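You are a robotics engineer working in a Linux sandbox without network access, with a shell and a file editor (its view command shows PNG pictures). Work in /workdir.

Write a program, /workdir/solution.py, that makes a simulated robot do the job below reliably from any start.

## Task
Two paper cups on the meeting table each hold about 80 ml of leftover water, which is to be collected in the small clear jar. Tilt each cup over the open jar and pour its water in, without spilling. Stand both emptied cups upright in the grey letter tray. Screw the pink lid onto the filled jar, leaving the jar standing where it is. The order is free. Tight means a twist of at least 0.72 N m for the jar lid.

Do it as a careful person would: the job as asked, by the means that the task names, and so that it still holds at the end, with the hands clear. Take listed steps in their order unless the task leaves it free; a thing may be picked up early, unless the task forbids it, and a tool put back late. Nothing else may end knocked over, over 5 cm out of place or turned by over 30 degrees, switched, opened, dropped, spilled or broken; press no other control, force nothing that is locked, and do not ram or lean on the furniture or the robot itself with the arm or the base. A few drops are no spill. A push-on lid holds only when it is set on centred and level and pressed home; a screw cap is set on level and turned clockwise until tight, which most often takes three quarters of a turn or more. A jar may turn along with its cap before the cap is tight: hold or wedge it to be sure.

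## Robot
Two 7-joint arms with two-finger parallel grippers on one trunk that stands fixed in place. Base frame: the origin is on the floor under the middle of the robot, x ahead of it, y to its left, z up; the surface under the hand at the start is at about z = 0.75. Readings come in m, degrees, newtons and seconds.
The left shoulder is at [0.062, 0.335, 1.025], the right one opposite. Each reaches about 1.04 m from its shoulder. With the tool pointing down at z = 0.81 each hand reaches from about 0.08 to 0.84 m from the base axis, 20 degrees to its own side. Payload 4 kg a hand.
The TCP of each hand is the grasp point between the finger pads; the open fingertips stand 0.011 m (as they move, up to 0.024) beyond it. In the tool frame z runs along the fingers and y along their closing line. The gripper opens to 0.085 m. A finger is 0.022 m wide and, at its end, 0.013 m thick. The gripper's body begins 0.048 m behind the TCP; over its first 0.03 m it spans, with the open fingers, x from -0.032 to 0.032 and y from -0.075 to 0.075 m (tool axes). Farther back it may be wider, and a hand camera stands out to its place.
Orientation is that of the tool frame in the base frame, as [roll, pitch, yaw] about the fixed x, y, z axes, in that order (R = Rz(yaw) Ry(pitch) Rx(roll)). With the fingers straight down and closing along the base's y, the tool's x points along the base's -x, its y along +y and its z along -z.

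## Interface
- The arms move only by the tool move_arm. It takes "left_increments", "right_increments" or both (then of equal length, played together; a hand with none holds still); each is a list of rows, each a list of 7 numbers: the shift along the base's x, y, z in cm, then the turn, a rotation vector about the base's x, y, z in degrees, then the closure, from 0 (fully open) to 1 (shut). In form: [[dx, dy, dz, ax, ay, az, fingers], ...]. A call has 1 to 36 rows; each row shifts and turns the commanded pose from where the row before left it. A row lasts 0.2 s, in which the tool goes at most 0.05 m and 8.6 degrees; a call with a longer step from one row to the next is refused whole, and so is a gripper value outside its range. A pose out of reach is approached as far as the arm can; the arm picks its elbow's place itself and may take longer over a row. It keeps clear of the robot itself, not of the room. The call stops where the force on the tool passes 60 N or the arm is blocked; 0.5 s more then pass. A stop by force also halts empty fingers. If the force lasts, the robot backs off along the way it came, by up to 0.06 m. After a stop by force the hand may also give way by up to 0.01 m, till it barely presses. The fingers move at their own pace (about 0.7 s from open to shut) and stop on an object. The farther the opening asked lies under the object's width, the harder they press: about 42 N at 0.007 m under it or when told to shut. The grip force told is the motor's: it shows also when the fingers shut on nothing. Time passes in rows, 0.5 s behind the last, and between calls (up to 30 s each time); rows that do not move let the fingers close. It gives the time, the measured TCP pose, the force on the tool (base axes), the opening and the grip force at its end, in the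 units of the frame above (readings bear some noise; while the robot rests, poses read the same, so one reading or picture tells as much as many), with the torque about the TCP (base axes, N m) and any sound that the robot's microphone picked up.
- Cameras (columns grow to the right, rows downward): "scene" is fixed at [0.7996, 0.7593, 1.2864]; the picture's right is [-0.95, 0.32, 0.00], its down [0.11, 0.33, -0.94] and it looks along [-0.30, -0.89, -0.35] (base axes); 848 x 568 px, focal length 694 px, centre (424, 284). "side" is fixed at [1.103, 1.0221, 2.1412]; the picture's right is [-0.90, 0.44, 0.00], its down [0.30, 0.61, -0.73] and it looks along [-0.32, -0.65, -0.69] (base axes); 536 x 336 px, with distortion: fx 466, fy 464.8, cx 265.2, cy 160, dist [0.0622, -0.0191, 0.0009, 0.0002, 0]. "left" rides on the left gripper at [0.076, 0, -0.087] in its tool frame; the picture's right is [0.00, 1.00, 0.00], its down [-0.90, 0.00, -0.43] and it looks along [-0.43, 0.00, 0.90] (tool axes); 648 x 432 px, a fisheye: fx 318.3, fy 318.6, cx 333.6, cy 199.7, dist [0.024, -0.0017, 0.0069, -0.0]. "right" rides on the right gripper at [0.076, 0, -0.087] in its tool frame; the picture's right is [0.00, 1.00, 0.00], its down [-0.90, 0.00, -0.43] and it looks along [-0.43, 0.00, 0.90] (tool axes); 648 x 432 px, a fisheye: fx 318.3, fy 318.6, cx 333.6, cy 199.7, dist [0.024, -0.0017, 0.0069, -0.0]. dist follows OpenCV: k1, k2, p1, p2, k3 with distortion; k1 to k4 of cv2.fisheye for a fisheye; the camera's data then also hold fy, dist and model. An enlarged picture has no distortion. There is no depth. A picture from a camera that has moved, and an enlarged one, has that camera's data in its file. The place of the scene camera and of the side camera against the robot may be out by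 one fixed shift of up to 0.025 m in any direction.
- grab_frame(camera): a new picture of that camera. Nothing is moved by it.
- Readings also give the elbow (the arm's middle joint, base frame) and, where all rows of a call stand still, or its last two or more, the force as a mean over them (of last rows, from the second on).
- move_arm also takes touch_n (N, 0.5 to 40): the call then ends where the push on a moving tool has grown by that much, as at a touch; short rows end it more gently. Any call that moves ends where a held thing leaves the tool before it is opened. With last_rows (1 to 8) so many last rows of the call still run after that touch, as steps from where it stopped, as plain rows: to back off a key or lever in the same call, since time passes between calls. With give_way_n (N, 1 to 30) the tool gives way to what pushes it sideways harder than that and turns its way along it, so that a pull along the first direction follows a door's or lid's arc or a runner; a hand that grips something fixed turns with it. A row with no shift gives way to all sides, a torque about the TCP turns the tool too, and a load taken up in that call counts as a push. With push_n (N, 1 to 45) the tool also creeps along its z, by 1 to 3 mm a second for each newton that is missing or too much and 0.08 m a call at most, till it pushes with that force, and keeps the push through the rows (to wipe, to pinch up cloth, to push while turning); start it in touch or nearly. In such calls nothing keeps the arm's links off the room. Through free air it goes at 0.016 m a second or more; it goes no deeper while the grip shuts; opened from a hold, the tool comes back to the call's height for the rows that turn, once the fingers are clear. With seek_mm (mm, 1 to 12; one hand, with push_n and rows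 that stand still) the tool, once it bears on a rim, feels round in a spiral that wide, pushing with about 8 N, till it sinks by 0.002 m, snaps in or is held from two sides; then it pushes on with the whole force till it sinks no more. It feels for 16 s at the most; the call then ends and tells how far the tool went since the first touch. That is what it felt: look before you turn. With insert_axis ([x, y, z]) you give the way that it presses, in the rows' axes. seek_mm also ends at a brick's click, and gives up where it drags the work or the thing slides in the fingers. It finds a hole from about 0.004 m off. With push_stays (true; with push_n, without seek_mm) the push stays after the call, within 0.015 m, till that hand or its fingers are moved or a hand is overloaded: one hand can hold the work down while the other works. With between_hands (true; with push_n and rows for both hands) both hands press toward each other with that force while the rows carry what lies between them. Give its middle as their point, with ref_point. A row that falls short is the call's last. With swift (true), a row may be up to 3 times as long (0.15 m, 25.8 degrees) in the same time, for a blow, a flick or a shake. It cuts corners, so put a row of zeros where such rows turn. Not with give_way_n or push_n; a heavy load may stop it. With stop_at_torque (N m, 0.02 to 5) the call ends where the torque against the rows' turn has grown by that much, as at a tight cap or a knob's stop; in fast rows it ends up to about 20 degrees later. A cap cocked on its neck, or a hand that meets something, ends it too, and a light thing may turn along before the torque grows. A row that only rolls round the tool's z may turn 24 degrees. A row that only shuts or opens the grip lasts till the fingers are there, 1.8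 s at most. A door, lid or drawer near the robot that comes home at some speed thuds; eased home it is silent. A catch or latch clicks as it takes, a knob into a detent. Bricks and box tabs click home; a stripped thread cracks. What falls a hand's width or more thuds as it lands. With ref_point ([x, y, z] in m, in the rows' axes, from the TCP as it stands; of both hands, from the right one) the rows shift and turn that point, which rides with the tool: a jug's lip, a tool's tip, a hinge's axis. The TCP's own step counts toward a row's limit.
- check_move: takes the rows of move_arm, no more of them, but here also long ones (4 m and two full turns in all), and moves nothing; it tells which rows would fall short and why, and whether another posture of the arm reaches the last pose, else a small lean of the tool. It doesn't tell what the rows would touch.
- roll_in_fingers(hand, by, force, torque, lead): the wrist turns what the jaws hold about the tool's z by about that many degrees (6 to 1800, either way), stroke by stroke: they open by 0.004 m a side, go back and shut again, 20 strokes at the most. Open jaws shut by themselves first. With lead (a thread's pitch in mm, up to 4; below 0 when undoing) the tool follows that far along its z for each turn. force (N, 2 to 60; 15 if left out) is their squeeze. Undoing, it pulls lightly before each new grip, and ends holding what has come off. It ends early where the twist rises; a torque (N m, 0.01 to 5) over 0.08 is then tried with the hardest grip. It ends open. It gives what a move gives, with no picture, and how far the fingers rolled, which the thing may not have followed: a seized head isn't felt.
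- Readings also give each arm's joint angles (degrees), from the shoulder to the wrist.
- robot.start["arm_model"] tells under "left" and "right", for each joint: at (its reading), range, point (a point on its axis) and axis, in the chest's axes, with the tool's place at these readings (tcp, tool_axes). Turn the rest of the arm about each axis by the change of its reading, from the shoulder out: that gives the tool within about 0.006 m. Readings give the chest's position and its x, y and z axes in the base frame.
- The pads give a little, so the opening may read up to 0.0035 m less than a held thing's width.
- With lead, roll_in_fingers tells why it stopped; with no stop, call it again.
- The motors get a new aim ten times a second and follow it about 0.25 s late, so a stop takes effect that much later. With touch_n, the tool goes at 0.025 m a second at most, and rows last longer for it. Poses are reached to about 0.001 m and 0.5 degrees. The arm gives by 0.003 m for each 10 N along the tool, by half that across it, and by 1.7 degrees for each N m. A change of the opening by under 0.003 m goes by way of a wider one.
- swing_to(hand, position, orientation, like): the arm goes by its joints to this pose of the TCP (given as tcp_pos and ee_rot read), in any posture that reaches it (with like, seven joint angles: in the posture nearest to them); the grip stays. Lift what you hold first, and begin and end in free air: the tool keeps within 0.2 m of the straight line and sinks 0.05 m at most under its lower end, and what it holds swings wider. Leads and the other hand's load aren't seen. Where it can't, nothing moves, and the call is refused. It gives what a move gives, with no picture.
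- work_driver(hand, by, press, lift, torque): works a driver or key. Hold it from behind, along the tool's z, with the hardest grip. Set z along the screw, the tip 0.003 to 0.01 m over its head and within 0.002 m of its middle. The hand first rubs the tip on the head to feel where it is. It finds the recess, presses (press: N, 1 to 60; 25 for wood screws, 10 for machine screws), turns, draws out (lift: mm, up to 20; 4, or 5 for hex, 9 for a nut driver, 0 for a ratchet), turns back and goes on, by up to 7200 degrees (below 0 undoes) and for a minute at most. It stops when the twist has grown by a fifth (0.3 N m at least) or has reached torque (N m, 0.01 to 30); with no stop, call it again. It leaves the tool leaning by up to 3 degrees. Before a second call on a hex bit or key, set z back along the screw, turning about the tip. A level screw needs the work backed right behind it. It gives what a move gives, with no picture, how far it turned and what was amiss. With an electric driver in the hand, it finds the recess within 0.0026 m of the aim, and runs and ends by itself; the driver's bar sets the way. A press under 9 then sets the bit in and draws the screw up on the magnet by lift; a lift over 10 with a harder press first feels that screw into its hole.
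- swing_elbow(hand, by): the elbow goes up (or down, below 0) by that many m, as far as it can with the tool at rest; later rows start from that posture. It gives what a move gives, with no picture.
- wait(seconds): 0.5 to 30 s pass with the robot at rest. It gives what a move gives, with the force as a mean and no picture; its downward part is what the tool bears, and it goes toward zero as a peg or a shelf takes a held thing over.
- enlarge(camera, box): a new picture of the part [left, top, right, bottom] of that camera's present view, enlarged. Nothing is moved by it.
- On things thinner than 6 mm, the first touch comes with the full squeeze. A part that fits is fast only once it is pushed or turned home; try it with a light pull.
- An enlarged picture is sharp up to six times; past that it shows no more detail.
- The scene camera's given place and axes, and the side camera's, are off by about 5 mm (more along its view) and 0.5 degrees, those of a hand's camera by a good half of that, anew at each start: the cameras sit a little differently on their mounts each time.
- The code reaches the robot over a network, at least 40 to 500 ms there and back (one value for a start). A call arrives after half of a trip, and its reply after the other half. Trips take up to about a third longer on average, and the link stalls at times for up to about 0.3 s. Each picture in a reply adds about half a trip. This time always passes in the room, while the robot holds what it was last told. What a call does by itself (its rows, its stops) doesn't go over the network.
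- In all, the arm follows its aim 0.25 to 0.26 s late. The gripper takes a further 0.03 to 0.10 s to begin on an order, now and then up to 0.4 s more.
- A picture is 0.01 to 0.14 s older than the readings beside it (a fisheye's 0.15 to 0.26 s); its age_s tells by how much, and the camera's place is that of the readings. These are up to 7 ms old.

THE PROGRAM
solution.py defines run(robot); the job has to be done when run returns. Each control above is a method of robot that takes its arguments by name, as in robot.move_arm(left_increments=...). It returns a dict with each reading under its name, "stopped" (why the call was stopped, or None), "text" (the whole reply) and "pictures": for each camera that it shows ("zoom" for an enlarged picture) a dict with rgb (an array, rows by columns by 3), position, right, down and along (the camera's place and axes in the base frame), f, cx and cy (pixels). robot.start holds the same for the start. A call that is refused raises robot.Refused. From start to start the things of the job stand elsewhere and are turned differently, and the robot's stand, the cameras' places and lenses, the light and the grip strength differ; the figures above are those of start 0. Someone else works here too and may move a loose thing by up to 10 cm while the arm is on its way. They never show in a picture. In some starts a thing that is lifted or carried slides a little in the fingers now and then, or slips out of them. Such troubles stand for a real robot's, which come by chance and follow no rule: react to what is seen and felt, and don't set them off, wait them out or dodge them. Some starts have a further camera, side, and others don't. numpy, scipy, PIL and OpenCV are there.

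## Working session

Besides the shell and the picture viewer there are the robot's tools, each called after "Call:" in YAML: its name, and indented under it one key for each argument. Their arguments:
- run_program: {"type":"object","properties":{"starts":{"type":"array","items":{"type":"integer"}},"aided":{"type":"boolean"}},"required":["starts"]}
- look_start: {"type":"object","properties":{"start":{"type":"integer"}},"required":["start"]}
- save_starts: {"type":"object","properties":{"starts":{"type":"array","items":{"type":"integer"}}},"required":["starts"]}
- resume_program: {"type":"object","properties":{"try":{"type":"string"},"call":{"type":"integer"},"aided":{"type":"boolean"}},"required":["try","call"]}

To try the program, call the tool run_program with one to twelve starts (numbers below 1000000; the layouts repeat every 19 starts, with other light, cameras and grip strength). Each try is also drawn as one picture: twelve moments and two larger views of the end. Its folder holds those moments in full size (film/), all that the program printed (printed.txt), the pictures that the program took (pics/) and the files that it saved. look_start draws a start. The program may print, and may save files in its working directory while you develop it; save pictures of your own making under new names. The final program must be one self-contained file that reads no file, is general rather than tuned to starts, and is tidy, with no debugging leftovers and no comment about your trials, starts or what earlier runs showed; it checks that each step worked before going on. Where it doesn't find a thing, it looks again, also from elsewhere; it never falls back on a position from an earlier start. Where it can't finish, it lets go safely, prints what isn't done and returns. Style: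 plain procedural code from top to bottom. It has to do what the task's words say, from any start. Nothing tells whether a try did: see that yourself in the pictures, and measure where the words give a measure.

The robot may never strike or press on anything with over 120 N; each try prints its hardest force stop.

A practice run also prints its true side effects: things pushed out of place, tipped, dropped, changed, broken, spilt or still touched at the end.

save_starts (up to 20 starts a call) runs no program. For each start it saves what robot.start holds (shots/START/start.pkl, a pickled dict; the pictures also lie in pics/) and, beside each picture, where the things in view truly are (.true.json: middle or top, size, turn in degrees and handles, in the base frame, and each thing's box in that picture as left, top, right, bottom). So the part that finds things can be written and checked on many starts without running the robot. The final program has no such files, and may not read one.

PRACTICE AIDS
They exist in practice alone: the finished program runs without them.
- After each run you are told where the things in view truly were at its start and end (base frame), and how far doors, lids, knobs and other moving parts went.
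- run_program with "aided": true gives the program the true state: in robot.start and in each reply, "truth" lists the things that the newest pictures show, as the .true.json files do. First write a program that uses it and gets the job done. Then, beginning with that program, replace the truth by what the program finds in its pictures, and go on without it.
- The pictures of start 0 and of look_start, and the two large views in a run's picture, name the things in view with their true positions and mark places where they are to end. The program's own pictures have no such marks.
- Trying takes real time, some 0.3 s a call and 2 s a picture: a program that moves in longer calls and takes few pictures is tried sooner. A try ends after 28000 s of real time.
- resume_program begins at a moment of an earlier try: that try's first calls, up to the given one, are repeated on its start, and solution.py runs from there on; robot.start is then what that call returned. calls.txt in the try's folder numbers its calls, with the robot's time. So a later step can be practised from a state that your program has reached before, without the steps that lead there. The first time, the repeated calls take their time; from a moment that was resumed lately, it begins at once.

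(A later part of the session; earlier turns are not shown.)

```bash
cd /workdir && cat src/70_look.py src/80_cups.py
```

```text
# ---------------------------------------------------------------- looking

def look(job, hand):
    """A new view from a hand's camera, placed by the hand's reading and by where the view shows the pads."""
    view = with_features(job.robot.grab_frame(camera=hand)["pictures"][hand])
    if job.gap[hand] == FULL_GAP and job.mount[hand][1] < 0.55:
        job.mount[hand] = max(job.mount[hand], camera_place(view), key=lambda found: found[1])
    tcp, axes = measured(job, hand)
    view.update(tcp=tcp, axes=axes, position=tcp + axes @ job.mount[hand][0])
    if among(job.held.get(hand), job.cups):
        middle, axis = upright_hold() @ axes.T
        outline = project(view, oval(tcp + middle, axis, axes[:, 1], CUP_RIM + 0.004, 0))
        cv2.fillConvexPoly(view["grey"], cv2.convexHull(outline.astype(np.int32)), np.nan)
    return view


def unclaimed(job, thing, spots):
    """The spots at which no other cup is known to stand."""
    for other in round_things(job, [thing, job.jar, job.lid]):
        spots = spots[length(spots - other.at) > 0.06]
    return spots


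def search_table(job, thing, views):
    """Where on the whole table the views show a thing best, and the fit."""
    spots = square(1.1, 0.02 if thing is job.tray else 0.007) + [0.3, 0.1]
    spots = spots[(spots @ heading(job.edge[0])[:2] > job.edge[1]) & (length(spots) < 1.35)]
    if thing is job.tray:
        patches = at(spots[:, None] + square(0.08, 0.04), 0)
        grey = np.nan_to_num([sample(view["grey"], project(view, patches)).mean(1) for view in views]).max(0)
        return find_tray(views, spots[np.argsort(-grey)[:120]], np.arange(0, 360, 12))
    return find_round(thing.fit, views, showing(views, *thing.sign, unclaimed(job, thing, spots)), 0.007)


def survey(job, wanted, least=1):
    """Look over the table from the free hands, from ever new angles, until the wanted things are found."""
    views, free = [], [hand for hand in HANDS if hand not in job.held]
    for count, glance in enumerate(GLANCES, 1):
        for hand in free:
            park(job, hand, glance)
            views.append(look(job, hand))
        for thing in wanted:
            if thing.at is None and count >= least:
                place, fit = search_table(job, thing, views)
                thing.at = place if fit > thing.sure else None
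                if thing is job.jar and thing.at is not None and not job.edge[1]:
                    job.edge = find_table_edge(views, at(place, 0))
        if all(thing.at is not None for thing in wanted):
            break
    for hand in free:
        park(job, hand)


def locate(job, *things):
    """Search for those of the things that are missing."""
    if any(thing.at is None for thing in things):
        survey(job, things)
    for thing in things:
        need(thing.at is not None, f"the {thing.name} is nowhere to be seen")


def track(job, thing, view):
    """Look for a thing round its last place and bring that up to date. Gives whether the view shows it."""
    if thing is job.tray:
        place, fit = find_tray([view], thing.at[:2] + square(0.12, 0.02), thing.at[2] + np.arange(-30, 31, 10), thing.at)
    else:
        spots = unclaimed(job, thing, thing.at + square(0.12, 0.006))
        place, fit = find_round(thing.fit, [view], spots, 0.006, floor_height(job, thing.at))
    moved, near = length((place - thing.at)[:2]) > 0.025, length(at(place, 0) - view["position"]) < 0.45
    seen = fit > thing.sure * (1 if moved else 0.55)
    if seen and (moved or near and thing is not job.tray):
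        thing.at = place
        job.inspected &= thing is not job.tray
    return seen


def as_planned(job, hand, *targets):
    """Look at all things again, and search for a target that is gone. Gives whether nothing has moved."""
    things = [thing for thing in loose_things(job) if thing.at is not None]
    before = [thing.at for thing in things]
    own, other = look(job, hand), look(job, OTHER[hand])
    gone = [thing for thing in things if not (track(job, thing, own) or track(job, thing, other)) and among(thing, targets)]
    for thing in gone:
        thing.at = None
    locate(job, *gone)
    return not gone and all(length((thing.at - old)[:2]) < (0.012 if among(thing, targets) else 0.025)
                            for thing, old in zip(things, before))


def stays(job, hand, thing):
    """Look at a thing from close by. Gives whether it is still about where it was."""
    old = thing.at
    return track(job, thing, look(job, hand)) and length(thing.at - old) < 0.012


def inspect_tray(job, hand):
    """Find the tray's exact place from close by, while no held cup blocks the view."""
    spot = at(job.tray.at, TRAVEL)
    plans = shifted(poses(spot, azimuths(hand, spot, 90), 20), 0.2)[:, None].repeat(2, 1)
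    efforts = effort(job, hand, plans, FULL_GAP)
    if np.isfinite(efforts.min()):
        travel(job, hand, plans[efforts.argmin(), 0])
        view, last = look(job, hand), job.tray.at
        place, fit = find_tray([view], last[:2] + square(0.12, 0.02), last[2] + np.arange(-30, 31, 10), last)
        if fit > 0.55 * job.tray.sure:
            job.tray.at, job.inspected = place, True


# ---------------------------------------------------------------- the cups

def reach_round(job, hand, thing):
    """Put the open fingers round a cup or the jar, looking at it from above and from close by."""
    for _ in range(6):
        plans, efforts = grip_plans(job, hand, thing)
        plan = plans[choose(job, hand, plans, efforts)]
        if as_planned(job, hand, thing):
            move(job, hand, plan[1], speed=0.025)
            if stays(job, hand, thing):
                grip = grip_poses(job, thing, plan[2, 3], plan[2, 4] - thing.grip[1])
                move(job, hand, [grip + 0.7 * (plan[1] - plan[2]), grip], speed=0.012)
                return
    raise RuntimeError(f"the {thing.name} wasn't found in one place for long enough")


def cup_hold(job, hand):
    """How the cup sits in the fingers: the middle of its rim and its axis, in the tool frame.

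    The cup tapers, so the grip is eased where it has slid down, and tightened where it has gone slack.
    """
    for _ in range(4):
        force = job.now[hand + "_gripper_force"]
        hold, fit = find_held_cup(look(job, hand), upright_hold(), CUP_GIVE * min(force, CUP_WEDGED))
        sunk = (upright_hold()[0] - hold[0]) @ hold[1]
        if force > CUP_WEDGED and sunk > 0.008 and job.gap[hand] < CUP_GAP + 2 * CUP_TAPER * sunk - 0.002:
            set_gap(job, hand, job.gap[hand] + 0.0032)
        elif force < CUP_SLACK and fit > 0.4:
            set_gap(job, hand, job.gap[hand] - 0.0032)
        else:
            break
    need(gripping(job, hand), "the cup has slipped from the fingers")
    return hold if fit > 0.25 else upright_hold()


def slid(hold, before, most):
    """Whether the rim or the foot of a held cup is more than so far from where it was."""
    shift, turn = hold - before
    return max(length(shift), length(shift - CUP_HEIGHT * turn)) > most


def pick_cup(job, hand, cup):
    reach_round(job, hand, cup)
    for gap in CUP_GAP - np.array([0, 0.0015, 0.003, 0.0045]):
        set_gap(job, hand, gap)
        if job.now[hand + "_gripper_force"] > CUP_FIRM:
            break
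    need(gripping(job, hand), "the fingers shut beside the cup")
    job.held[hand], cup.set_down = cup, False
    move(job, hand, shifted(job.pose[hand], up=0.025), speed=0.008)
    need(not slid(cup_hold(job, hand), upright_hold(), 0.012) or not cup.full, "the cup has slid in the fingers")


def weight(job, hand):
    job.now = job.robot.wait(seconds=2.0)
    return -job.now[hand + "_mean force"][2]


def tilt_cup(job, hand, azimuth, side):
    """Tilt the cup over the jar's mouth until it is upside of level, and back. Gives the weight that it lost."""
    before = weight(job, hand)
    if not stays(job, hand, job.jar):
        return None
    move(job, hand, pour_poses(job.jar.at, azimuth, side, cup_hold(job, hand))[1:3], speed=0.01, spin=4)
    path = pour_poses(job.jar.at, azimuth, side, cup_hold(job, hand))
    trouble = try_move(job, hand, path[2:], speed=0.005, spin=2.2)
    job.now = job.robot.wait(seconds=2.5)
    move(job, hand, path[side * path[:, 5] < side * job.pose[hand][5] + 1][:0:-1], spin=4)
    need(not trouble, f"the {hand} arm stopped while pouring: {trouble}")
    return before - weight(job, hand)


def pour(job, hand, cup):
    """Empty the held cup into the jar. If it hasn't got clearly lighter, it is tilted once more."""
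    tilts = 0
    for _ in range(6):
        hold = cup_hold(job, hand)
        need(not slid(hold, upright_hold(), 0.018), "the cup has slid in the fingers")
        plans, efforts = pour_plans(job, hand, cup, hold)
        plan = plans[choose(job, hand, plans, efforts)]
        azimuth, side = plan[1, 3], np.sign(plan[1, 5])
        move(job, hand, plan[1], spin=5)
        if as_planned(job, hand, job.jar):
            move(job, hand, pour_poses(job.jar.at, azimuth, side, hold)[1], speed=0.02)
            lost = tilt_cup(job, hand, azimuth, side)
            print('weight', lost and round(lost, 2))
            tilts += lost is not None
            cup.full = lost is None or lost < 0.35 and tilts < 2
        move(job, hand, plan[1::-1])
        if not cup.full:
            return
    raise RuntimeError("the cup couldn't be brought over the jar")


def stand_cup(job, hand, cup, near=None):
    """Stand the held cup in the tray, or else on the table near a point, and see that it stands."""
    bumps = []
    for _ in range(8):
        hold = cup_hold(job, hand)
        plans, efforts, spots = tray_plans(job, hand, cup, hold) if near is None else table_plans(job, hand, cup, hold, near)
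        efforts += room_for_next(job, cup, spots) if near is None else 0
        efforts += sum(5 * np.exp(-length((plans[:, 1] - bump) * [1, 1, 0, 0.002, 0.002, 0]) / 0.04) for bump in bumps)
        best = choose(job, hand, plans, efforts)
        spot, azimuth, lean = spots[best], plans[best, 1, 3], plans[best, 1, 4] - upright_pitch(hold)
        if not as_planned(job, hand):
            continue
        move(job, hand, shifted(plans[best, 1], up=TRAY_WALL + 0.03), speed=0.025)
        latest = cup_hold(job, hand)
        if slid(latest, hold, 0.008):
            continue
        if try_move(job, hand, shifted(stand_poses(spot, azimuth, lean, latest), up=0.008), speed=0.005, touch_n=3):
            bumps.append(plans[best, 1])
            continue
        latest = cup_hold(job, hand)
        if slid(latest, hold, 0.008):
            continue
        try_move(job, hand, shifted(stand_poses(spot, azimuth, lean, latest), up=-0.012), speed=0.0015, touch_n=1.5)
        cup.at, cup.set_down = spot[:2], True
        withdraw(job, hand)
        as_planned(job, hand, cup, *(other for other in job.cups if stored(job, other)))
        return
    raise RuntimeError("no free place was found for the cup")


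def clear_cup(job, cup):
    """Take a cup as far on its way, over the jar to the tray, as one hand can."""
    locate(job, cup, job.jar, job.tray)
    hand = best_hand(job, cup)
    cup.tries[hand] += 1
    if not job.inspected:
        inspect_tray(job, hand)
    pick_cup(job, hand, cup)
    if cup.full and np.isfinite(pour_plans(job, hand, cup, upright_hold())[1].min()):
        pour(job, hand, cup)
    to_tray = not cup.full and np.isfinite(tray_plans(job, hand, cup, upright_hold())[1].min())
    stand_cup(job, hand, cup, None if to_tray else job.jar.at)
    park(job, hand)
```

```bash
cd /workdir && cat src/85_lid.py src/90_run.py; cat build.sh; cat dev/trace.py; cat dev/summ.py
```

```text
# ---------------------------------------------------------------- the lid

def lid_hold(job, hand, view):
    """Where the middle of the held lid's lower edge is, in the tool frame."""
    foot, fit = find_lid(view, view["tcp"] - LID_GRIP * UP)
    need(gripping(job, hand), "the lid has slipped from the fingers")
    need(fit > 0.5, "the lid sits badly in the fingers")
    return (foot - view["tcp"]) @ view["axes"]


def over_lid(job, hand, pitch):
    """Bring a hand over the lid's place. Gives the pose of the grip there."""
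    plans, efforts = lid_plans(job, hand, pitch)
    return plans[choose(job, hand, plans, efforts, LID_TRAVEL), 1]


def pick_lid(job, hand, pitch):
    for _ in range(6):
        grip = over_lid(job, hand, pitch)
        if as_planned(job, hand, job.lid):
            move(job, hand, shifted(np.r_[job.lid.at, grip[2:]], up=0.04), speed=0.025)
            if stays(job, hand, job.lid):
                grip[:2] = job.lid.at
                move(job, hand, [shifted(grip, up=0.025), grip], speed=0.008)
                set_gap(job, hand, 0.0)
                need(gripping(job, hand), "the fingers shut beside the lid")
                job.held[hand] = job.lid
                move(job, hand, shifted(grip, up=0.03), speed=0.012)
                lid_hold(job, hand, look(job, hand))
                return
    raise RuntimeError("the lid wasn't found in one place for long enough")


def lay_lid(job, hand):
    """Put the held lid back where it lay."""
    grip = over_lid(job, hand, job.pose[hand][4])
    move(job, hand, shifted(grip, up=0.03), speed=0.025)
    try_move(job, hand, shifted(grip, up=-0.003), speed=0.003, touch_n=3)
    withdraw(job, hand)


def hold_jar(job, hand):
    reach_round(job, hand, job.jar)
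    need(stays(job, hand, job.jar), "the jar isn't between the fingers")
    move(job, hand, grip_poses(job, job.jar, job.pose[hand][3], 0))
    set_gap(job, hand, 0.0)
    need(gripping(job, hand), "the fingers shut beside the jar")
    job.held[hand] = job.jar


def grip_on_jar(job, hand):
    """With the fingers loosely round the lid on the jar, see how it lies and grip it so. Gives its lower edge's middle."""
    foot, fit = find_lid(look(job, hand), at(job.jar.at, LID_SEATED))
    print('settled', foot.round(4), round(fit, 2))
    job.capped = fit > 0.5 and foot[2] < TABLE + LID_SEATED + 0.004
    job.jar.fit = capped_fit if job.capped else jar_fit
    job.held[hand] = job.lid
    need(fit > 0.5, "the lid has fallen off the jar")
    move(job, hand, poses(foot + grip_height(job.pose[hand][4]) * UP, *job.pose[hand][3:5]))
    set_gap(job, hand, 0.0)
    need(gripping(job, hand), "the fingers have lost the lid")
    return foot


def seat_lid(job, hand, azimuth, pitch):
    """Set the held lid over the jar's neck, down to the thread, and loosen the fingers so that it settles."""
    travel(job, hand, poses(at(job.jar.at, 0.155), azimuth, pitch), LID_TRAVEL)
    view = look(job, hand)
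    offset = lid_hold(job, hand, view)
    jar, fit = find_round(jar_fit, [view], job.jar.at + square(0.015, 0.002), 0.002)
    aim = (jar if fit > 0.2 else job.jar.at) - (view["tcp"] - job.pose[hand][:3])[:2]
    move(job, hand, turn_poses(aim, JAR_HEIGHT + 0.008, azimuth, pitch, offset), speed=0.012)
    try_move(job, hand, turn_poses(aim, LID_SEATED - 0.004, azimuth, pitch, offset), speed=0.0015, touch_n=5)
    tcp, axes = measured(job, hand)
    print('touch', (tcp + axes @ offset).round(4), 'jar', jar.round(4), round(fit, 2))
    if (tcp + axes @ offset)[2] > TABLE + LID_SEATED + 0.002:
        still = rows_for(job, hand, job.pose[hand][None])
        job.now = job.robot.move_arm(**still, push_n=8, seek_mm=5, insert_axis=[0, 0, -1])
        job.aim[hand] = measured(job, hand)
        job.pose[hand] = np.r_[job.aim[hand][0], job.pose[hand][3:]]
        print('seek', (job.aim[hand][0] + axes @ offset).round(4), job.now[hand + '_ft_force'], job.now['text'][-250:])
    set_gap(job, hand, LID_LOOSE)
    move(job, hand, shifted(job.pose[hand], up=0.004))


def screw_lid(job, hand, foot, turns, pitch):
    """Turn the seated lid clockwise, stroke by stroke, and from the first resistance on in small steps, until it is tight."""
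    turned, resisted, twist = 0.0, None, 0.0

    def on_thread(start, stop, press):
        way = np.linspace(start, stop, int(abs(stop - start) / 6) + 2)
        sunk = press + THREAD_LEAD * (turned + (start - way).clip(0)) / 360
        return poses(foot + (grip_height(pitch) - sunk[:, None]) * UP, way, pitch)

    while twist < TIGHT and turned < 1100 and (resisted is None or turned < resisted + 90):
        start = job.pose[hand][3]
        if start - turns[-1] < 5:
            set_gap(job, hand, LID_LOOSE)
            move(job, hand, on_thread(start, turns[0], 0))
            set_gap(job, hand, 0.0)
            need(gripping(job, hand), "the fingers have lost the lid")
            continue
        if resisted is not None:
            move(job, hand, on_thread(start, start - 5, 0.001))
        elif try_move(job, hand, on_thread(start, turns[-1], 0.0015), spin=6, stop_at_torque=0.4):
            resisted = turned + start - job.pose[hand][3]
        turned += start - job.pose[hand][3]
        twist = job.now[hand + "_moment"][2]
        if resisted is None and twist > 0.4:
            resisted = turned
        elif resisted is not None and turned > resisted + 40 and twist < 0.25:
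            resisted = None
        print('turned', round(turned), 'twist', twist, job.now[hand + '_ft_force'], job.now[OTHER[hand] + '_moment'][2], job.now[hand + '_tcp_pos'], (job.now['stopped'] or '')[60:])
    need(twist > TIGHT_ENOUGH, "the lid doesn't get tight")


def close_jar(job):
    """Hold the jar with one hand and screw the lid on with the other."""
    locate(job, job.jar, *([] if job.capped else [job.lid]))
    hand, pitch = best_for_lid(job)
    holder = OTHER[hand]
    job.lid.tries.append((hand, pitch))
    if not job.capped:
        pick_lid(job, hand, pitch)
    aside = at(job.jar.at, LID_TRAVEL) + 0.22 * heading(job.edge[0] + 90 * SIDE[hand])
    travel(job, hand, poses(aside, bearing(aside - SHOULDER[hand]), pitch), LID_TRAVEL)
    hold_jar(job, holder)

    turns = stroke(job, hand, pitch, job.pose[holder])
    while len(turns) > 4:
        plan = poses(at(job.jar.at, LID_SEATED + LID_GRIP), turns, pitch)
        if in_reach(job, hand, np.vstack([raised(plan[0], LID_TRAVEL), plan])):
            break
        turns = turns[2:-2]
    need(len(turns) > 4, "there is no room to turn the lid")
    print('stroke', pitch, turns[0], turns[-1])
    for _ in range(4):
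        if job.capped:
            travel(job, hand, poses(at(job.jar.at, LID_SEATED + grip_height(pitch) + 0.004), turns[0], pitch), LID_TRAVEL)
        else:
            seat_lid(job, hand, turns[0], pitch)
        foot = grip_on_jar(job, hand)
        if job.capped:
            break
    need(job.capped, "the lid doesn't go over the jar's neck")
    screw_lid(job, hand, foot, turns, pitch)

    withdraw(job, hand)
    job.closed = stays(job, hand, job.jar)
    park(job, hand)
    withdraw(job, holder)
    park(job, holder)


# ---------------------------------------------------------------- the job

def new_job(robot):
    """What is known of the robot and the things; a thing's place is None while it is missing."""
    def thing(name, fit, sign, radius, height, **more):
        return SimpleNamespace(name=name, at=None, fit=fit, sign=sign, sure=0.5, radius=radius, height=height, **more)

    pink, tan = ("pink", 0.04, 25, 0.05), ("tan", 0.05, 9, 0.08)
    return SimpleNamespace(
        robot=robot, now=robot.start, pose={}, aim={}, held={}, gap=dict.fromkeys(HANDS, FULL_GAP),
        mount=dict.fromkeys(HANDS, (CAMERA_MOUNT, 0.2)), edge=(0.0, 0.0), inspected=False, capped=False, closed=False,
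        cups=[thing("cup", cup_fit, tan, CUP_RIM, CUP_HEIGHT, grip=(CUP_GRIP, CUP_PITCH, CUP_AHEAD),
                    full=True, set_down=False, tries=dict.fromkeys(HANDS, 0)) for _ in range(2)],
        jar=thing("jar", jar_fit, pink, JAR_RADIUS, JAR_HEIGHT, grip=(JAR_GRIP, JAR_PITCH, JAR_AHEAD)),
        lid=thing("lid", lid_fit, pink, LID_RADIUS, LID_HEIGHT, tries=[]),
        tray=SimpleNamespace(name="tray", at=None, sure=0.4))


def begin(job):
    """Bring both hands up, with the cameras on top, and find the things."""
    for hand in HANDS:
        look(job, hand)
    for hand in HANDS * 2:
        if hand not in job.pose:
            swing(job, hand, poses(np.array([0.45, 0.36 * SIDE[hand], 1.2]), 0, 90))
    need(len(job.pose) == 2, "an arm can't be brought into its posture")
    survey(job, [job.jar, job.lid, *job.cups, job.tray], least=3)
    print('found', [(t.name, t.at is not None and t.at.round(3)) for t in loose_things(job)], job.edge)


def put_away(job, hand):
    """Put down what a hand holds, or note that it is lost, and bring the hand out of the way."""
    thing = job.held.get(hand)
    if thing is None or thing is job.jar or thing is job.lid and job.capped:
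        withdraw(job, hand)
    elif not gripping(job, hand):
        withdraw(job, hand)
        thing.at = None
    elif thing is job.lid:
        lay_lid(job, hand)
    else:
        stand_cup(job, hand, thing, job.pose[hand][:2])
    park(job, hand)


def lower_and_open(job, hand):
    """The last resort: lower the load where it is until it touches, and let it go."""
    try_move(job, hand, np.r_[at(job.pose[hand], 0.02), job.pose[hand][3:5], 0], speed=0.004, touch_n=2)
    job.held[hand].at = job.pose[hand][:2]
    withdraw(job, hand)


def attempt(job, step, *arguments):
    """Do a step. Gives whether it worked, and says so if it didn't."""
    try:
        step(job, *arguments)
    except (RuntimeError, job.robot.Refused) as trouble:
        print("Trouble:", trouble)
        return False
    return True


def let_go(job):
    """Empty and clear both hands; one that steadies the jar goes last."""
    for hand in sorted(job.pose, key=lambda hand: job.held.get(hand) is job.jar):
        if not any(attempt(job, put_away, hand) for _ in range(3)) and hand in job.held:
            attempt(job, lower_and_open, hand)


def remoteness(job, cup):
    return np.inf if cup.at is None or job.jar.at is None else length(cup.at - job.jar.at)


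def run(robot):
    job = new_job(robot)
    if attempt(job, begin):
        for cup in sorted(job.cups, key=lambda cup: remoteness(job, cup)) * 2:
            for _ in range(3):
                if not stored(job, cup) and not attempt(job, clear_cup, cup):
                    let_go(job)
        for _ in range(5):
            if not job.closed and not attempt(job, close_jar):
                let_go(job)
    undone = ["a cup isn't emptied into the jar" for cup in job.cups if cup.full]
    undone += ["a cup doesn't stand in the tray" for cup in job.cups if not stored(job, cup)]
    undone += [] if job.closed else ["the lid isn't tight on the jar"]
    print("Not done: " + "; ".join(undone) if undone else "The job is done.")
    print('done', job.now['t'])
#!/bin/sh
cd /workdir; cat src/*.py > solution.py; [ "$1" = final ] || cat dev/trace.py >> solution.py; python -c "import ast;ast.parse(open('solution.py').read())"; wc -l solution.py


# ---- development tracing (not part of the final program)
import pickle as _pk, time as _tm
_log = []
_out = open('trace.txt', 'w', buffering=1)
_print = print
def print(*a):
    _print(*a, file=_out)
    if str(a[0]).startswith(('Not', 'Trouble', 'The ', 'done')): _print(*a)
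def _wrap(name, show):
    f = globals()[name]
    def g(job, *a, **k):
        r = f(job, *a, **k)
        try: show(job, a, r)
        except Exception as e: print('trace', name, e)
        return r
    globals()[name] = g
def _keep(job, a, v):
    _log.append(dict(truth=_truth[0], force=job.now[a[0] + '_gripper_force'], read_gap=job.now[a[0] + '_finger_gap'], t=job.now['t'], hand=a[0], gap=job.gap[a[0]], **{k: x for k, x in v.items() if k not in ('rgb', 'light', 'pink', 'tan', 'grey', 'colour', 'rough')}))
    _pk.dump(_log, open('views.pkl', 'wb'))
_wrap('look', _keep)
def _h(job, a, r):
    F = frames(poses(np.zeros(3), 0, CUP_PITCH))
    print(job.now['t'], 'hold', a[0], ((r[0] - upright_hold()[0]) @ F.T * 1e3).round(1), 'lean', round(np.degrees(np.arctan2(-r[1, 2], r[1, 0])), 1), 'fit', _last[0], 'grip', job.now[a[0] + '_finger_gap'], job.now[a[0] + '_gripper_force'])
_last = [0]
_fr = find_held_cup
def find_held_cup(*a):
    r = _fr(*a); _last[0] = round(r[1], 2); return r
_wrap('cup_hold', _h)
_wrap('choose', lambda job, a, r: print(job.now['t'], 'plan', a[0], a[1][r, -1].round(2), 'effort', a[2][r].round(1), 'best', a[2].min().round(1)))
_wrap('try_move', lambda job, a, r: r and print(job.now['t'], 'STOP', a[0], r[:90], job.pose[a[0]].round(3), job.now[a[0] + '_ft_force']))
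_wrap('as_planned', lambda job, a, r: print(job.now['t'], 'as_planned', r, [(x.name, x.at.round(4)) for x in a[1:]]))
_wrap('in_reach', lambda job, a, r: r or print('   not in reach', a[1][-1].round(2), job.now[a[0] + '_joint angles']))
_wrap('survey', lambda job, a, r: print(job.now['t'], 'survey done'))
_st = search_table
def search_table(job, thing, views):
    r = _st(job, thing, views); print('search', thing.name, r[0].round(3), round(r[1], 2)); return r
_tr = track
_fo = find_round
def find_round(*a):
    r = _fo(*a); _fit[0] = round(r[1], 2); return r
_fit = [0]
def track(job, thing, view):
    old = thing.at; r = _tr(job, thing, view)
    if length((thing.at - old)[:2]) > .015: print('   MOVED', thing.name, old.round(3), thing.at.round(3))
    return r
np.set_printoptions(suppress=True, linewidth=200)
_truth = [None]
_nj = new_job
class _Proxy:
    def __init__(self, r): self._r = r
    def __getattr__(self, k): return getattr(self._r, k)
    def grab_frame(self, **k):
        r = self._r.grab_frame(**k); _truth[0] = r.get('truth'); return r
    def move_arm(self, **k):
        t = self.t; r = self._r.move_arm(**k); self.t = r['t']
        h = 'left' if 'left_increments' in k else 'right'
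        n = len(k[h + '_increments'])
        _print(r['t'], h, n, 'rows', r[h + '_tcp_pos'], 'elbow', r[h + '_elbow'], r[h + '_joint angles'], 'F', r[h + '_ft_force'], r[h + '_finger_gap'], r[h + '_gripper_force'], [l for l in r['text'].split('\n') if not l.startswith(('t:', 'left_', 'right_', 'chest', 'left joints', 'right joints'))], file=_moves)
        return r
    t = 0
_moves = open('moves.txt', 'w', buffering=1)
def new_job(robot): return _nj(_Proxy(robot))
def _true(job, hand, name):
    tcp, axes = measured(job, hand)
    o = [o for o in _truth[0] or [] if name in o['name'] and length(np.array(o['centre']) - tcp) < .05]
    return (o[0], ((np.array(o[0]['centre']) - tcp) @ axes @ frames(poses(np.zeros(3), 0, job.pose[hand][4] if name == 'lid' else CUP_PITCH)).T * 1e3).round(1), o[0]['tilt']) if o else None
_wrap('cup_hold', lambda job, a, r: _truth[0] and print('      true', _true(job, a[0], 'cup')[1:], 'pitch/roll', job.pose[a[0]][4:].round()))
_wrap('lid_hold', lambda job, a, r: print(job.now['t'], 'lid hold', (frames(poses(np.zeros(3), 0, job.pose[a[0]][4])) @ r * 1e3).round(1), _truth[0] and _true(job, a[0], 'lid')[1:]))
_wrap('inspect_tray', lambda job, a, r: print('tray', job.inspected, job.tray.at.round(4)))
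def _sw(self, **k):
    h = k['hand']
    try: r = self._r.swing_to(**k)
    except self._r.Refused as e:
        print('swing refused', str(e)[:150], np.round(k['position'], 2), np.round(k['like'])); raise
    _print(r['t'], h, 0, 'rows', r[h + '_tcp_pos'], 'elbow', r[h + '_elbow'], r[h + '_joint angles'], 'F', r[h + '_ft_force'], r[h + '_finger_gap'], r[h + '_gripper_force'], [l for l in r['text'].split('\n') if not l.startswith(('t:', 'left_', 'right_', 'chest', 'left joints', 'right joints'))], file=_moves)
    d = np.abs(np.array(r[h + '_joint angles']) - k['like'])
    if d[[1, 3, 5]].max() > 15: print(r['t'], 'swing odd', r[h + '_joint angles'], np.round(k['like']))
    return r
_Proxy.swing_to = _sw
import sys,re,numpy as np
for d in sys.argv[1:]:
    Q=[];E=[];notes=[]
    for l in open(d+'/moves.txt'):
        m=re.match(r'(\S+) (\w+) (\d+) rows (\[.*?\]) elbow (\[.*?\]) (\[.*?\]) F (\[.*?\]) (\S+) (\S+) (.*)',l)
        Q.append(eval(m[6])); E.append(eval(m[5])[2])
        note=re.sub(r"'(hardest press|stops so far)[^']*',? ?",'',m[10])
        if note!='[]' and not re.search('left the tool|short by 0.0 m|since the first touch',note) and not re.search('as much as was asked|torque grew',m[10]): notes.append(m[1]+m[2][0]+' '+re.sub(r'approached as far as the arm can: |\(1 is at the shoulder\)|; the commanded.*','',note)[2:100])
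    Q=np.abs(Q); T=open(d+'/trace.txt').read()
    H=np.array([[float(x) for x in (*m[0].split(),m[1],m[2],m[3])] for m in re.findall(r'hold \w+ \[([^\]]*)\] lean (\S+) fit (\S+) grip \S+ (\S+)',T)])
    tw=re.findall(r'turned (\d+) twist (\S+)',T)
    print(d[5:],'elbow',min(E),'q3567',Q[:,[2,4,5,6]].max(0).round(),'w',' '.join(re.findall(r'weight (\S+)',T)),'ahead %.0f..%.0f up %.0f..%.0f lean %.0f..%.0f fit %.2f F %.1f..%.1f'%(H[:,0].min(),H[:,0].max(),H[:,2].min(),H[:,2].max(),H[:,3].min(),H[:,3].max(),H[:,4].min(),H[:,5].min(),H[:,5].max()) if len(H) else '',
      'lid',re.findall(r'lid hold (\[[^\]]*\])',T)[-1:],'seek' if 'seek' in T else '',tw[-1:] )
    for n in notes: print('     ',n)
    last=0
    for l in T.split('\n'):
        if re.search('MOVED|not in reach|swing|Trouble|Not done',l) and l!=last: print('     ',l[:130]); last=l
```

Call:
run_program:
  starts: [112,113,114,115,116,117,118,119,120,121,122,123]

```text
start 112: the program ran to its end; ended at 448 s after 191 calls; force stops 0; side effects: none; picture: runs/018_start112/film.png
truly, at the start (base frame, m): paper cup middle [0.35, 0.214, 0.806], turned -73.0 degrees; plastic jar middle [0.522, -0.273, 0.796], turned -8.0 degrees; letter tray top [0.976, -0.093, 0.754], turned -145.0 degrees; paper cup middle [0.468, -0.391, 0.806], turned -110.0 degrees; jar lid middle [0.42, -0.15, 0.757], turned -90.0 degrees
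truly, at the end (base frame, m): paper cup middle [1.009, -0.161, 0.81], turned -174.0 degrees; plastic jar middle [0.522, -0.272, 0.796], turned -8.0 degrees; letter tray top [0.976, -0.093, 0.754], turned -145.0 degrees; paper cup middle [0.94, -0.027, 0.81], turned -111.0 degrees; jar lid middle [0.522, -0.272, 0.839], turned 145.0 degrees
truly, parts that move: cable box lid turns from 0 (shut) to 105 (open) degrees: -0 at the start, -0 to -0 on the way, -0 at the end
The job is done.
done 448.1

start 113: the program ran to its end; ended at 424 s after 200 calls; force stops 0; side effects: none; picture: runs/018_start113/film.png
truly, at the start (base frame, m): paper cup middle [0.384, 0.012, 0.806], turned 64.0 degrees; plastic jar middle [0.503, 0.018, 0.796], turned 94.0 degrees; letter tray top [0.834, 0.028, 0.754], turned 114.0 degrees; paper cup middle [0.591, -0.41, 0.806], turned -60.0 degrees; jar lid middle [0.42, -0.15, 0.757], turned -90.0 degrees
truly, at the end (base frame, m): paper cup middle [0.914, 0.078, 0.81], turned -12.0 degrees; plastic jar middle [0.501, 0.02, 0.796], turned 81.0 degrees; letter tray top [0.834, 0.028, 0.754], turned 114.0 degrees; paper cup middle [0.835, -0.03, 0.81], turned -33.0 degrees
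truly, parts that move: cable box lid turns from 0 (shut) to 105 (open) degrees: -0 at the start, -0 to -0 on the way, -0 at the end
The job is done.
done 423.9

start 114: the program ran to its end; ended at 446 s after 189 calls; force stops 0; side effects: none; picture: runs/018_start114/film.png
truly, at the start (base frame, m): paper cup middle [0.311, 0.008, 0.806], turned 15.0 degrees; plastic jar middle [0.496, 0.013, 0.796], turned 171.0 degrees; letter tray top [0.865, -0.218, 0.754], turned 168.0 degrees; paper cup middle [0.407, -0.276, 0.806], turned -12.0 degrees; jar lid middle [0.32, -0.15, 0.757], turned -90.0 degrees
truly, at the end (base frame, m): paper cup middle [0.935, -0.132, 0.81], turned 106.0 degrees; plastic jar middle [0.497, 0.013, 0.796], turned 169.0 degrees; letter tray top [0.865, -0.218, 0.754], turned 168.0 degrees; paper cup middle [0.881, -0.276, 0.81], turned -65.0 degrees
truly, parts that move: cable box lid turns from 0 (shut) to 105 (open) degrees: -0 at the start, -0 to -0 on the way, -0 at the end; white pen button slides from 0 (shut) to 5 (open) mm: -0 at the start, -0 to -0 on the way, -0 at the end
The job is done.
done 446.1

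start 115: the program ran to its end; ended at 470 s after 189 calls; force stops 0; side effects: none; picture: runs/018_start115/film.png
truly, at the start (base frame, m): paper cup middle [0.669, 0.31, 0.806], turned -21.0 degrees; plastic jar middle [0.695, 0.09, 0.796], turned 178.0 degrees; letter tray top [0.983, 0.031, 0.754], turned 105.0 degrees; paper cup middle [0.631, -0.433, 0.806], turned 147.0 degrees; jar lid middle [0.57, -0.1, 0.757], turned -90.0 degrees
truly, at the end (base frame, m): paper cup middle [1.011, -0.012, 0.81], turned -38.0 degrees; plastic jar middle [0.694, 0.09, 0.796], turned 177.0 degrees; letter tray top [0.983, 0.031, 0.754], turned 105.0 degrees; paper cup middle [0.927, 0.07, 0.81], turned -160.0 degrees
truly, parts that move: cable box lid turns from 0 (shut) to 105 (open) degrees: -0 at the start, -0 to -0 on the way, -0 at the end; red pen button slides from 0 (shut) to 5 (open) mm: -0 at the start, -0 to -0 on the way, -0 at the end
The job is done.
done 469.9

start 116: the program ran to its end; ended at 465 s after 192 calls; force stops 0; side effects: none; picture: runs/018_start116/film.png
truly, at the start (base frame, m): paper cup middle [0.601, 0.062, 0.806], turned 145.0 degrees; plastic jar middle [0.416, -0.281, 0.796], turned -103.0 degrees; letter tray top [0.961, -0.074, 0.754], turned -35.0 degrees; paper cup middle [0.575, -0.418, 0.806], turned -75.0 degrees; jar lid middle [0.42, -0.15, 0.757], turned -90.0 degrees
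truly, at the end (base frame, m): paper cup middle [0.945, -0.152, 0.81], turned 172.0 degrees; plastic jar middle [0.415, -0.281, 0.796], turned -106.0 degrees; letter tray top [0.961, -0.074, 0.754], turned -35.0 degrees; paper cup middle [0.978, -0.034, 0.81], turned -90.0 degrees; jar lid middle [0.415, -0.281, 0.839], turned 121.0 degrees
truly, parts that move: cable box lid turns from 0 (shut) to 105 (open) degrees: -0 at the start, -0 to -0 on the way, -0 at the end
The job is done.
done 464.4

start 117: the program ran to its end; ended at 761 s after 314 calls; force stops 0; side effects: none; picture: runs/018_start117/film.png
truly, at the start (base frame, m): paper cup middle [0.534, 0.296, 0.806], turned -99.0 degrees; plastic jar middle [0.383, -0.262, 0.796], turned -107.0 degrees; letter tray top [0.972, -0.045, 0.754], turned -103.0 degrees; paper cup middle [0.577, -0.435, 0.806], turned -71.0 degrees; jar lid middle [0.42, -0.15, 0.757], turned -90.0 degrees
truly, at the end (base frame, m): paper cup middle [0.907, -0.019, 0.81], turned -125.0 degrees; plastic jar middle [0.382, -0.258, 0.796], turned -114.0 degrees; letter tray top [0.972, -0.045, 0.754], turned -103.0 degrees; paper cup middle [1.009, -0.062, 0.81], turned -94.0 degrees; jar lid middle [0.382, -0.258, 0.839], turned 126.0 degrees
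truly, parts that move: cable box lid turns from 0 (shut) to 105 (open) degrees: -0 at the start, -0 to -0 on the way, -0 at the end
Trouble: no free place was found for the cup
The job is done.
done 761.0

start 118: the program ran to its end; ended at 408 s after 188 calls; force stops 0; side effects: none; picture: runs/018_start118/film.png
truly, at the start (base frame, m): paper cup middle [0.548, 0.105, 0.806], turned -105.0 degrees; plastic jar middle [0.59, -0.093, 0.796], turned -48.0 degrees; letter tray top [0.997, -0.143, 0.754], turned -10.0 degrees; paper cup middle [0.371, -0.459, 0.806], turned -164.0 degrees; jar lid middle [0.37, -0.2, 0.757], turned -90.0 degrees
truly, at the end (base frame, m): paper cup middle [0.99, -0.221, 0.81], turned -95.0 degrees; plastic jar middle [0.588, -0.09, 0.796], turned -61.0 degrees; letter tray top [0.997, -0.143, 0.754], turned -10.0 degrees; paper cup middle [0.967, -0.043, 0.81], turned -110.0 degrees
truly, parts that move: cable box lid turns from 0 (shut) to 105 (open) degrees: -0 at the start, -0 to -0 on the way, -0 at the end
The job is done.
done 407.9

start 119: the program ran to its end; ended at 466 s after 190 calls; force stops 0; side effects: none; picture: runs/018_start119/film.png
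truly, at the start (base frame, m): paper cup middle [0.887, 0.24, 0.806], turned -132.0 degrees; plastic jar middle [0.801, -0.172, 0.796], turned 102.0 degrees; letter tray top [1.084, -0.12, 0.754], turned -74.0 degrees; paper cup middle [0.695, -0.345, 0.806], turned -6.0 degrees
truly, at the end (base frame, m): paper cup middle [0.957, -0.082, 0.81], turned -150.0 degrees; plastic jar middle [0.802, -0.172, 0.796], turned 99.0 degrees; letter tray top [1.083, -0.118, 0.754], turned -75.0 degrees; paper cup middle [1.044, -0.177, 0.81], turned 48.0 degrees
truly, parts that move: cable box lid turns from 0 (shut) to 105 (open) degrees: -0 at the start, -0 to -0 on the way, -0 at the end; white pen button slides from 0 (shut) to 5 (open) mm: -0 at the start, -0 to -0 on the way, -0 at the end
The job is done.
done 465.4

start 120: the program ran to its end; ended at 456 s after 191 calls; force stops 0; side effects: none; picture: runs/018_start120/film.png
truly, at the start (base frame, m): paper cup middle [0.732, 0.199, 0.806], turned -143.0 degrees; plastic jar middle [0.556, 0.047, 0.796], turned 161.0 degrees; letter tray top [1.012, -0.191, 0.754], turned -73.0 degrees; paper cup middle [0.644, -0.409, 0.806], turned -161.0 degrees; jar lid middle [0.62, -0.1, 0.757], turned -90.0 degrees
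truly, at the end (base frame, m): paper cup middle [1.058, -0.209, 0.81], turned -145.0 degrees; plastic jar middle [0.555, 0.049, 0.796], turned 145.0 degrees; letter tray top [1.012, -0.191, 0.754], turned -73.0 degrees; paper cup middle [0.938, -0.204, 0.81], turned -96.0 degrees
truly, parts that move: cable box lid turns from 0 (shut) to 105 (open) degrees: -0 at the start, -0 to -0 on the way, -0 at the end
The job is done.
done 455.5

start 121: the program ran to its end; ended at 465 s after 213 calls; force stops 0; side effects: none; picture: runs/018_start121/film.png
truly, at the start (base frame, m): paper cup middle [0.546, 0.25, 0.806], turned 20.0 degrees; plastic jar middle [0.524, -0.166, 0.796], turned -159.0 degrees; letter tray top [0.821, 0.094, 0.754], turned -147.0 degrees; paper cup middle [0.506, -0.325, 0.806], turned 51.0 degrees; jar lid middle [0.42, -0.15, 0.757], turned -90.0 degrees
truly, at the end (base frame, m): paper cup middle [0.798, 0.148, 0.81], turned 45.0 degrees; plastic jar middle [0.523, -0.166, 0.796], turned -159.0 degrees; letter tray top [0.821, 0.094, 0.754], turned -147.0 degrees; paper cup middle [0.892, 0.047, 0.81], turned 60.0 degrees
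truly, parts that move: cable box lid turns from 0 (shut) to 105 (open) degrees: -0 at the start, -0 to -0 on the way, -0 at the end; white pen button slides from 0 (shut) to 5 (open) mm: -0 at the start, -0 to -0 on the way, -0 at the end
Trouble: the right arm stopped: stopped in row 2 (right hand): the held thing left the tool; the commanded pose is now the measured one
The job is done.
done 465.1

start 122: the program ran to its end; ended at 451 s after 207 calls; force stops 0; side effects: none; picture: runs/018_start122/film.png
truly, at the start (base frame, m): paper cup middle [0.604, 0.142, 0.806], turned -137.0 degrees; plastic jar middle [0.466, -0.259, 0.796], turned -59.0 degrees; letter tray top [0.907, -0.326, 0.754], turned -146.0 degrees; paper cup middle [0.411, -0.474, 0.806], turned -165.0 degrees; jar lid middle [0.37, -0.2, 0.757], turned -90.0 degrees
truly, at the end (base frame, m): paper cup middle [0.988, -0.387, 0.81], turned -150.0 degrees; plastic jar middle [0.467, -0.256, 0.796], turned -72.0 degrees; letter tray top [0.907, -0.326, 0.754], turned -146.0 degrees; paper cup middle [0.865, -0.245, 0.81], turned -147.0 degrees; jar lid middle [0.467, -0.256, 0.839], turned 142.0 degrees
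truly, parts that move: cable box lid turns from 0 (shut) to 105 (open) degrees: -0 at the start, -0 to -0 on the way, -0 at the end
The job is done.
done 450.9

start 123: the program ran to its end; ended at 457 s after 189 calls; force stops 0; side effects: none; picture: runs/018_start123/film.png
truly, at the start (base frame, m): paper cup middle [0.625, 0.376, 0.806], turned -168.0 degrees; plastic jar middle [0.67, 0.054, 0.796], turned -9.0 degrees; letter tray top [0.987, -0.087, 0.754], turned -78.0 degrees; paper cup middle [0.657, -0.313, 0.806], turned -122.0 degrees; jar lid middle [0.57, -0.1, 0.757], turned -90.0 degrees
truly, at the end (base frame, m): paper cup middle [1.025, -0.068, 0.81], turned 152.0 degrees; plastic jar middle [0.671, 0.054, 0.796], turned -13.0 degrees; letter tray top [0.987, -0.087, 0.754], turned -78.0 degrees; paper cup middle [0.902, -0.117, 0.81], turned -92.0 degrees
truly, parts that move: cable box lid turns from 0 (shut) to 105 (open) degrees: -0 at the start, -0 to -0 on the way, -0 at the end
The job is done.
done 457.0
```

```bash
cd /workdir && python dev/summ.py runs/018_start1* | cut -c1-260
```

```text
018_start112 elbow 1.052 q3567 [ 73. 145. 104. 170.] w 0.73 0.78 ahead 2..4 up -2..0 lean 12..13 fit 0.63 F 4.4..5.2 lid ['[ -0.6  -0.8 -23.1]']  [('267', '1.06')]
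      swing refused it found no way there; nothing moved [ 1.02 -0.16  0.97] [ 13.  70.  -0.  29.  26.  21. -29.]
018_start113 elbow 1.1193 q3567 [ 68. 145. 103. 151.] w 0.89 0.89 ahead 1..15 up -2..13 lean 6..13 fit 0.53 F 3.2..5.7 lid ['[ -0.4   0.4 -23.2]']  [('277', '1.05')]
018_start114 elbow 1.0518 q3567 [ 65. 145. 104. 148.] w 0.76 0.96 ahead 2..4 up -3..1 lean 13..13 fit 0.63 F 3.7..5.2 lid ['[ -0.9   0.1 -22.2]']  [('267', '1.12')]
018_start115 elbow 1.0268 q3567 [ 60. 145. 104. 112.] w 0.85 0.91 ahead 1..2 up -3..-1 lean 13..13 fit 0.56 F 4.3..5.5 lid ['[  0.    0.  -24.1]'] seek [('266', '1.13')]
018_start116 elbow 1.0887 q3567 [ 85. 145. 104. 150.] w 0.82 0.84 ahead -0..1 up -2..0 lean 13..14 fit 0.52 F 4.5..5.9 lid ['[ -1.2  -0.5 -23. ]']  [('272', '1.1')]
018_start117 elbow 0.995 q3567 [ 89. 144. 104. 150.] w 0.61 0.58 ahead -0..30 up -3..35 lean 0..14 fit 0.16 F 2.3..5.4 lid ['[ -1.3  -0.5 -18.6]'] seek [('275', '1.13')]
      swing refused it found no way there; nothing moved [ 0.99 -0.06  0.97] [  23.   74.    0.   32.  142.    1. -142.]
      Trouble: no free place was found for the cup
018_start118 elbow 1.0491 q3567 [ 66. 145. 103. 151.] w 0.74 1.17 ahead 2..2 up -3..-1 lean 13..13 fit 0.57 F 4.0..5.5 lid ['[ -0.7  -0.  -22.7]']  [('278', '1.08')]
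018_start119 elbow 1.0441 q3567 [ 48. 145. 104.  96.] w 0.81 0.79 ahead 2..3 up -2..1 lean 12..13 fit 0.57 F 4.0..5.5 lid ['[ -0.7  -0.2 -25.3]']  [('271', '1.22')]
018_start120 elbow 1.0222 q3567 [ 56. 145. 103. 149.] w 0.74 0.68 ahead 0..2 up -2..3 lean 13..13 fit 0.52 F 3.5..4.8 lid ['[ -0.8  -0.  -21.6]']  [('282', '1.06')]
018_start121 elbow 1.1396 q3567 [ 70. 145. 104. 149.] w 0.92 0.84 ahead 1..3 up -2..-0 lean 12..14 fit 0.60 F 3.9..5.9 lid ['[ -2.5  -0.6 -23. ]'] seek [('267', '1.17')]
      Trouble: the right arm stopped: stopped in row 2 (right hand): the held thing left the tool; the commanded pose is now the measure
018_start122 elbow 1.0645 q3567 [ 84. 152. 104. 152.] w 0.81 0.79 ahead 1..3 up -3..-1 lean 13..13 fit 0.55 F 3.7..5.4 lid ['[ -1.2  -0.7 -23.8]']  [('282', '1.19')]
018_start123 elbow 1.0367 q3567 [ 50. 145. 104. 123.] w 0.84 0.72 ahead -0..1 up -4..-0 lean 13..14 fit 0.52 F 4.3..6.7 lid ['[ -1.7  -0.2 -22.9]']  [('272', '1.18')]
```

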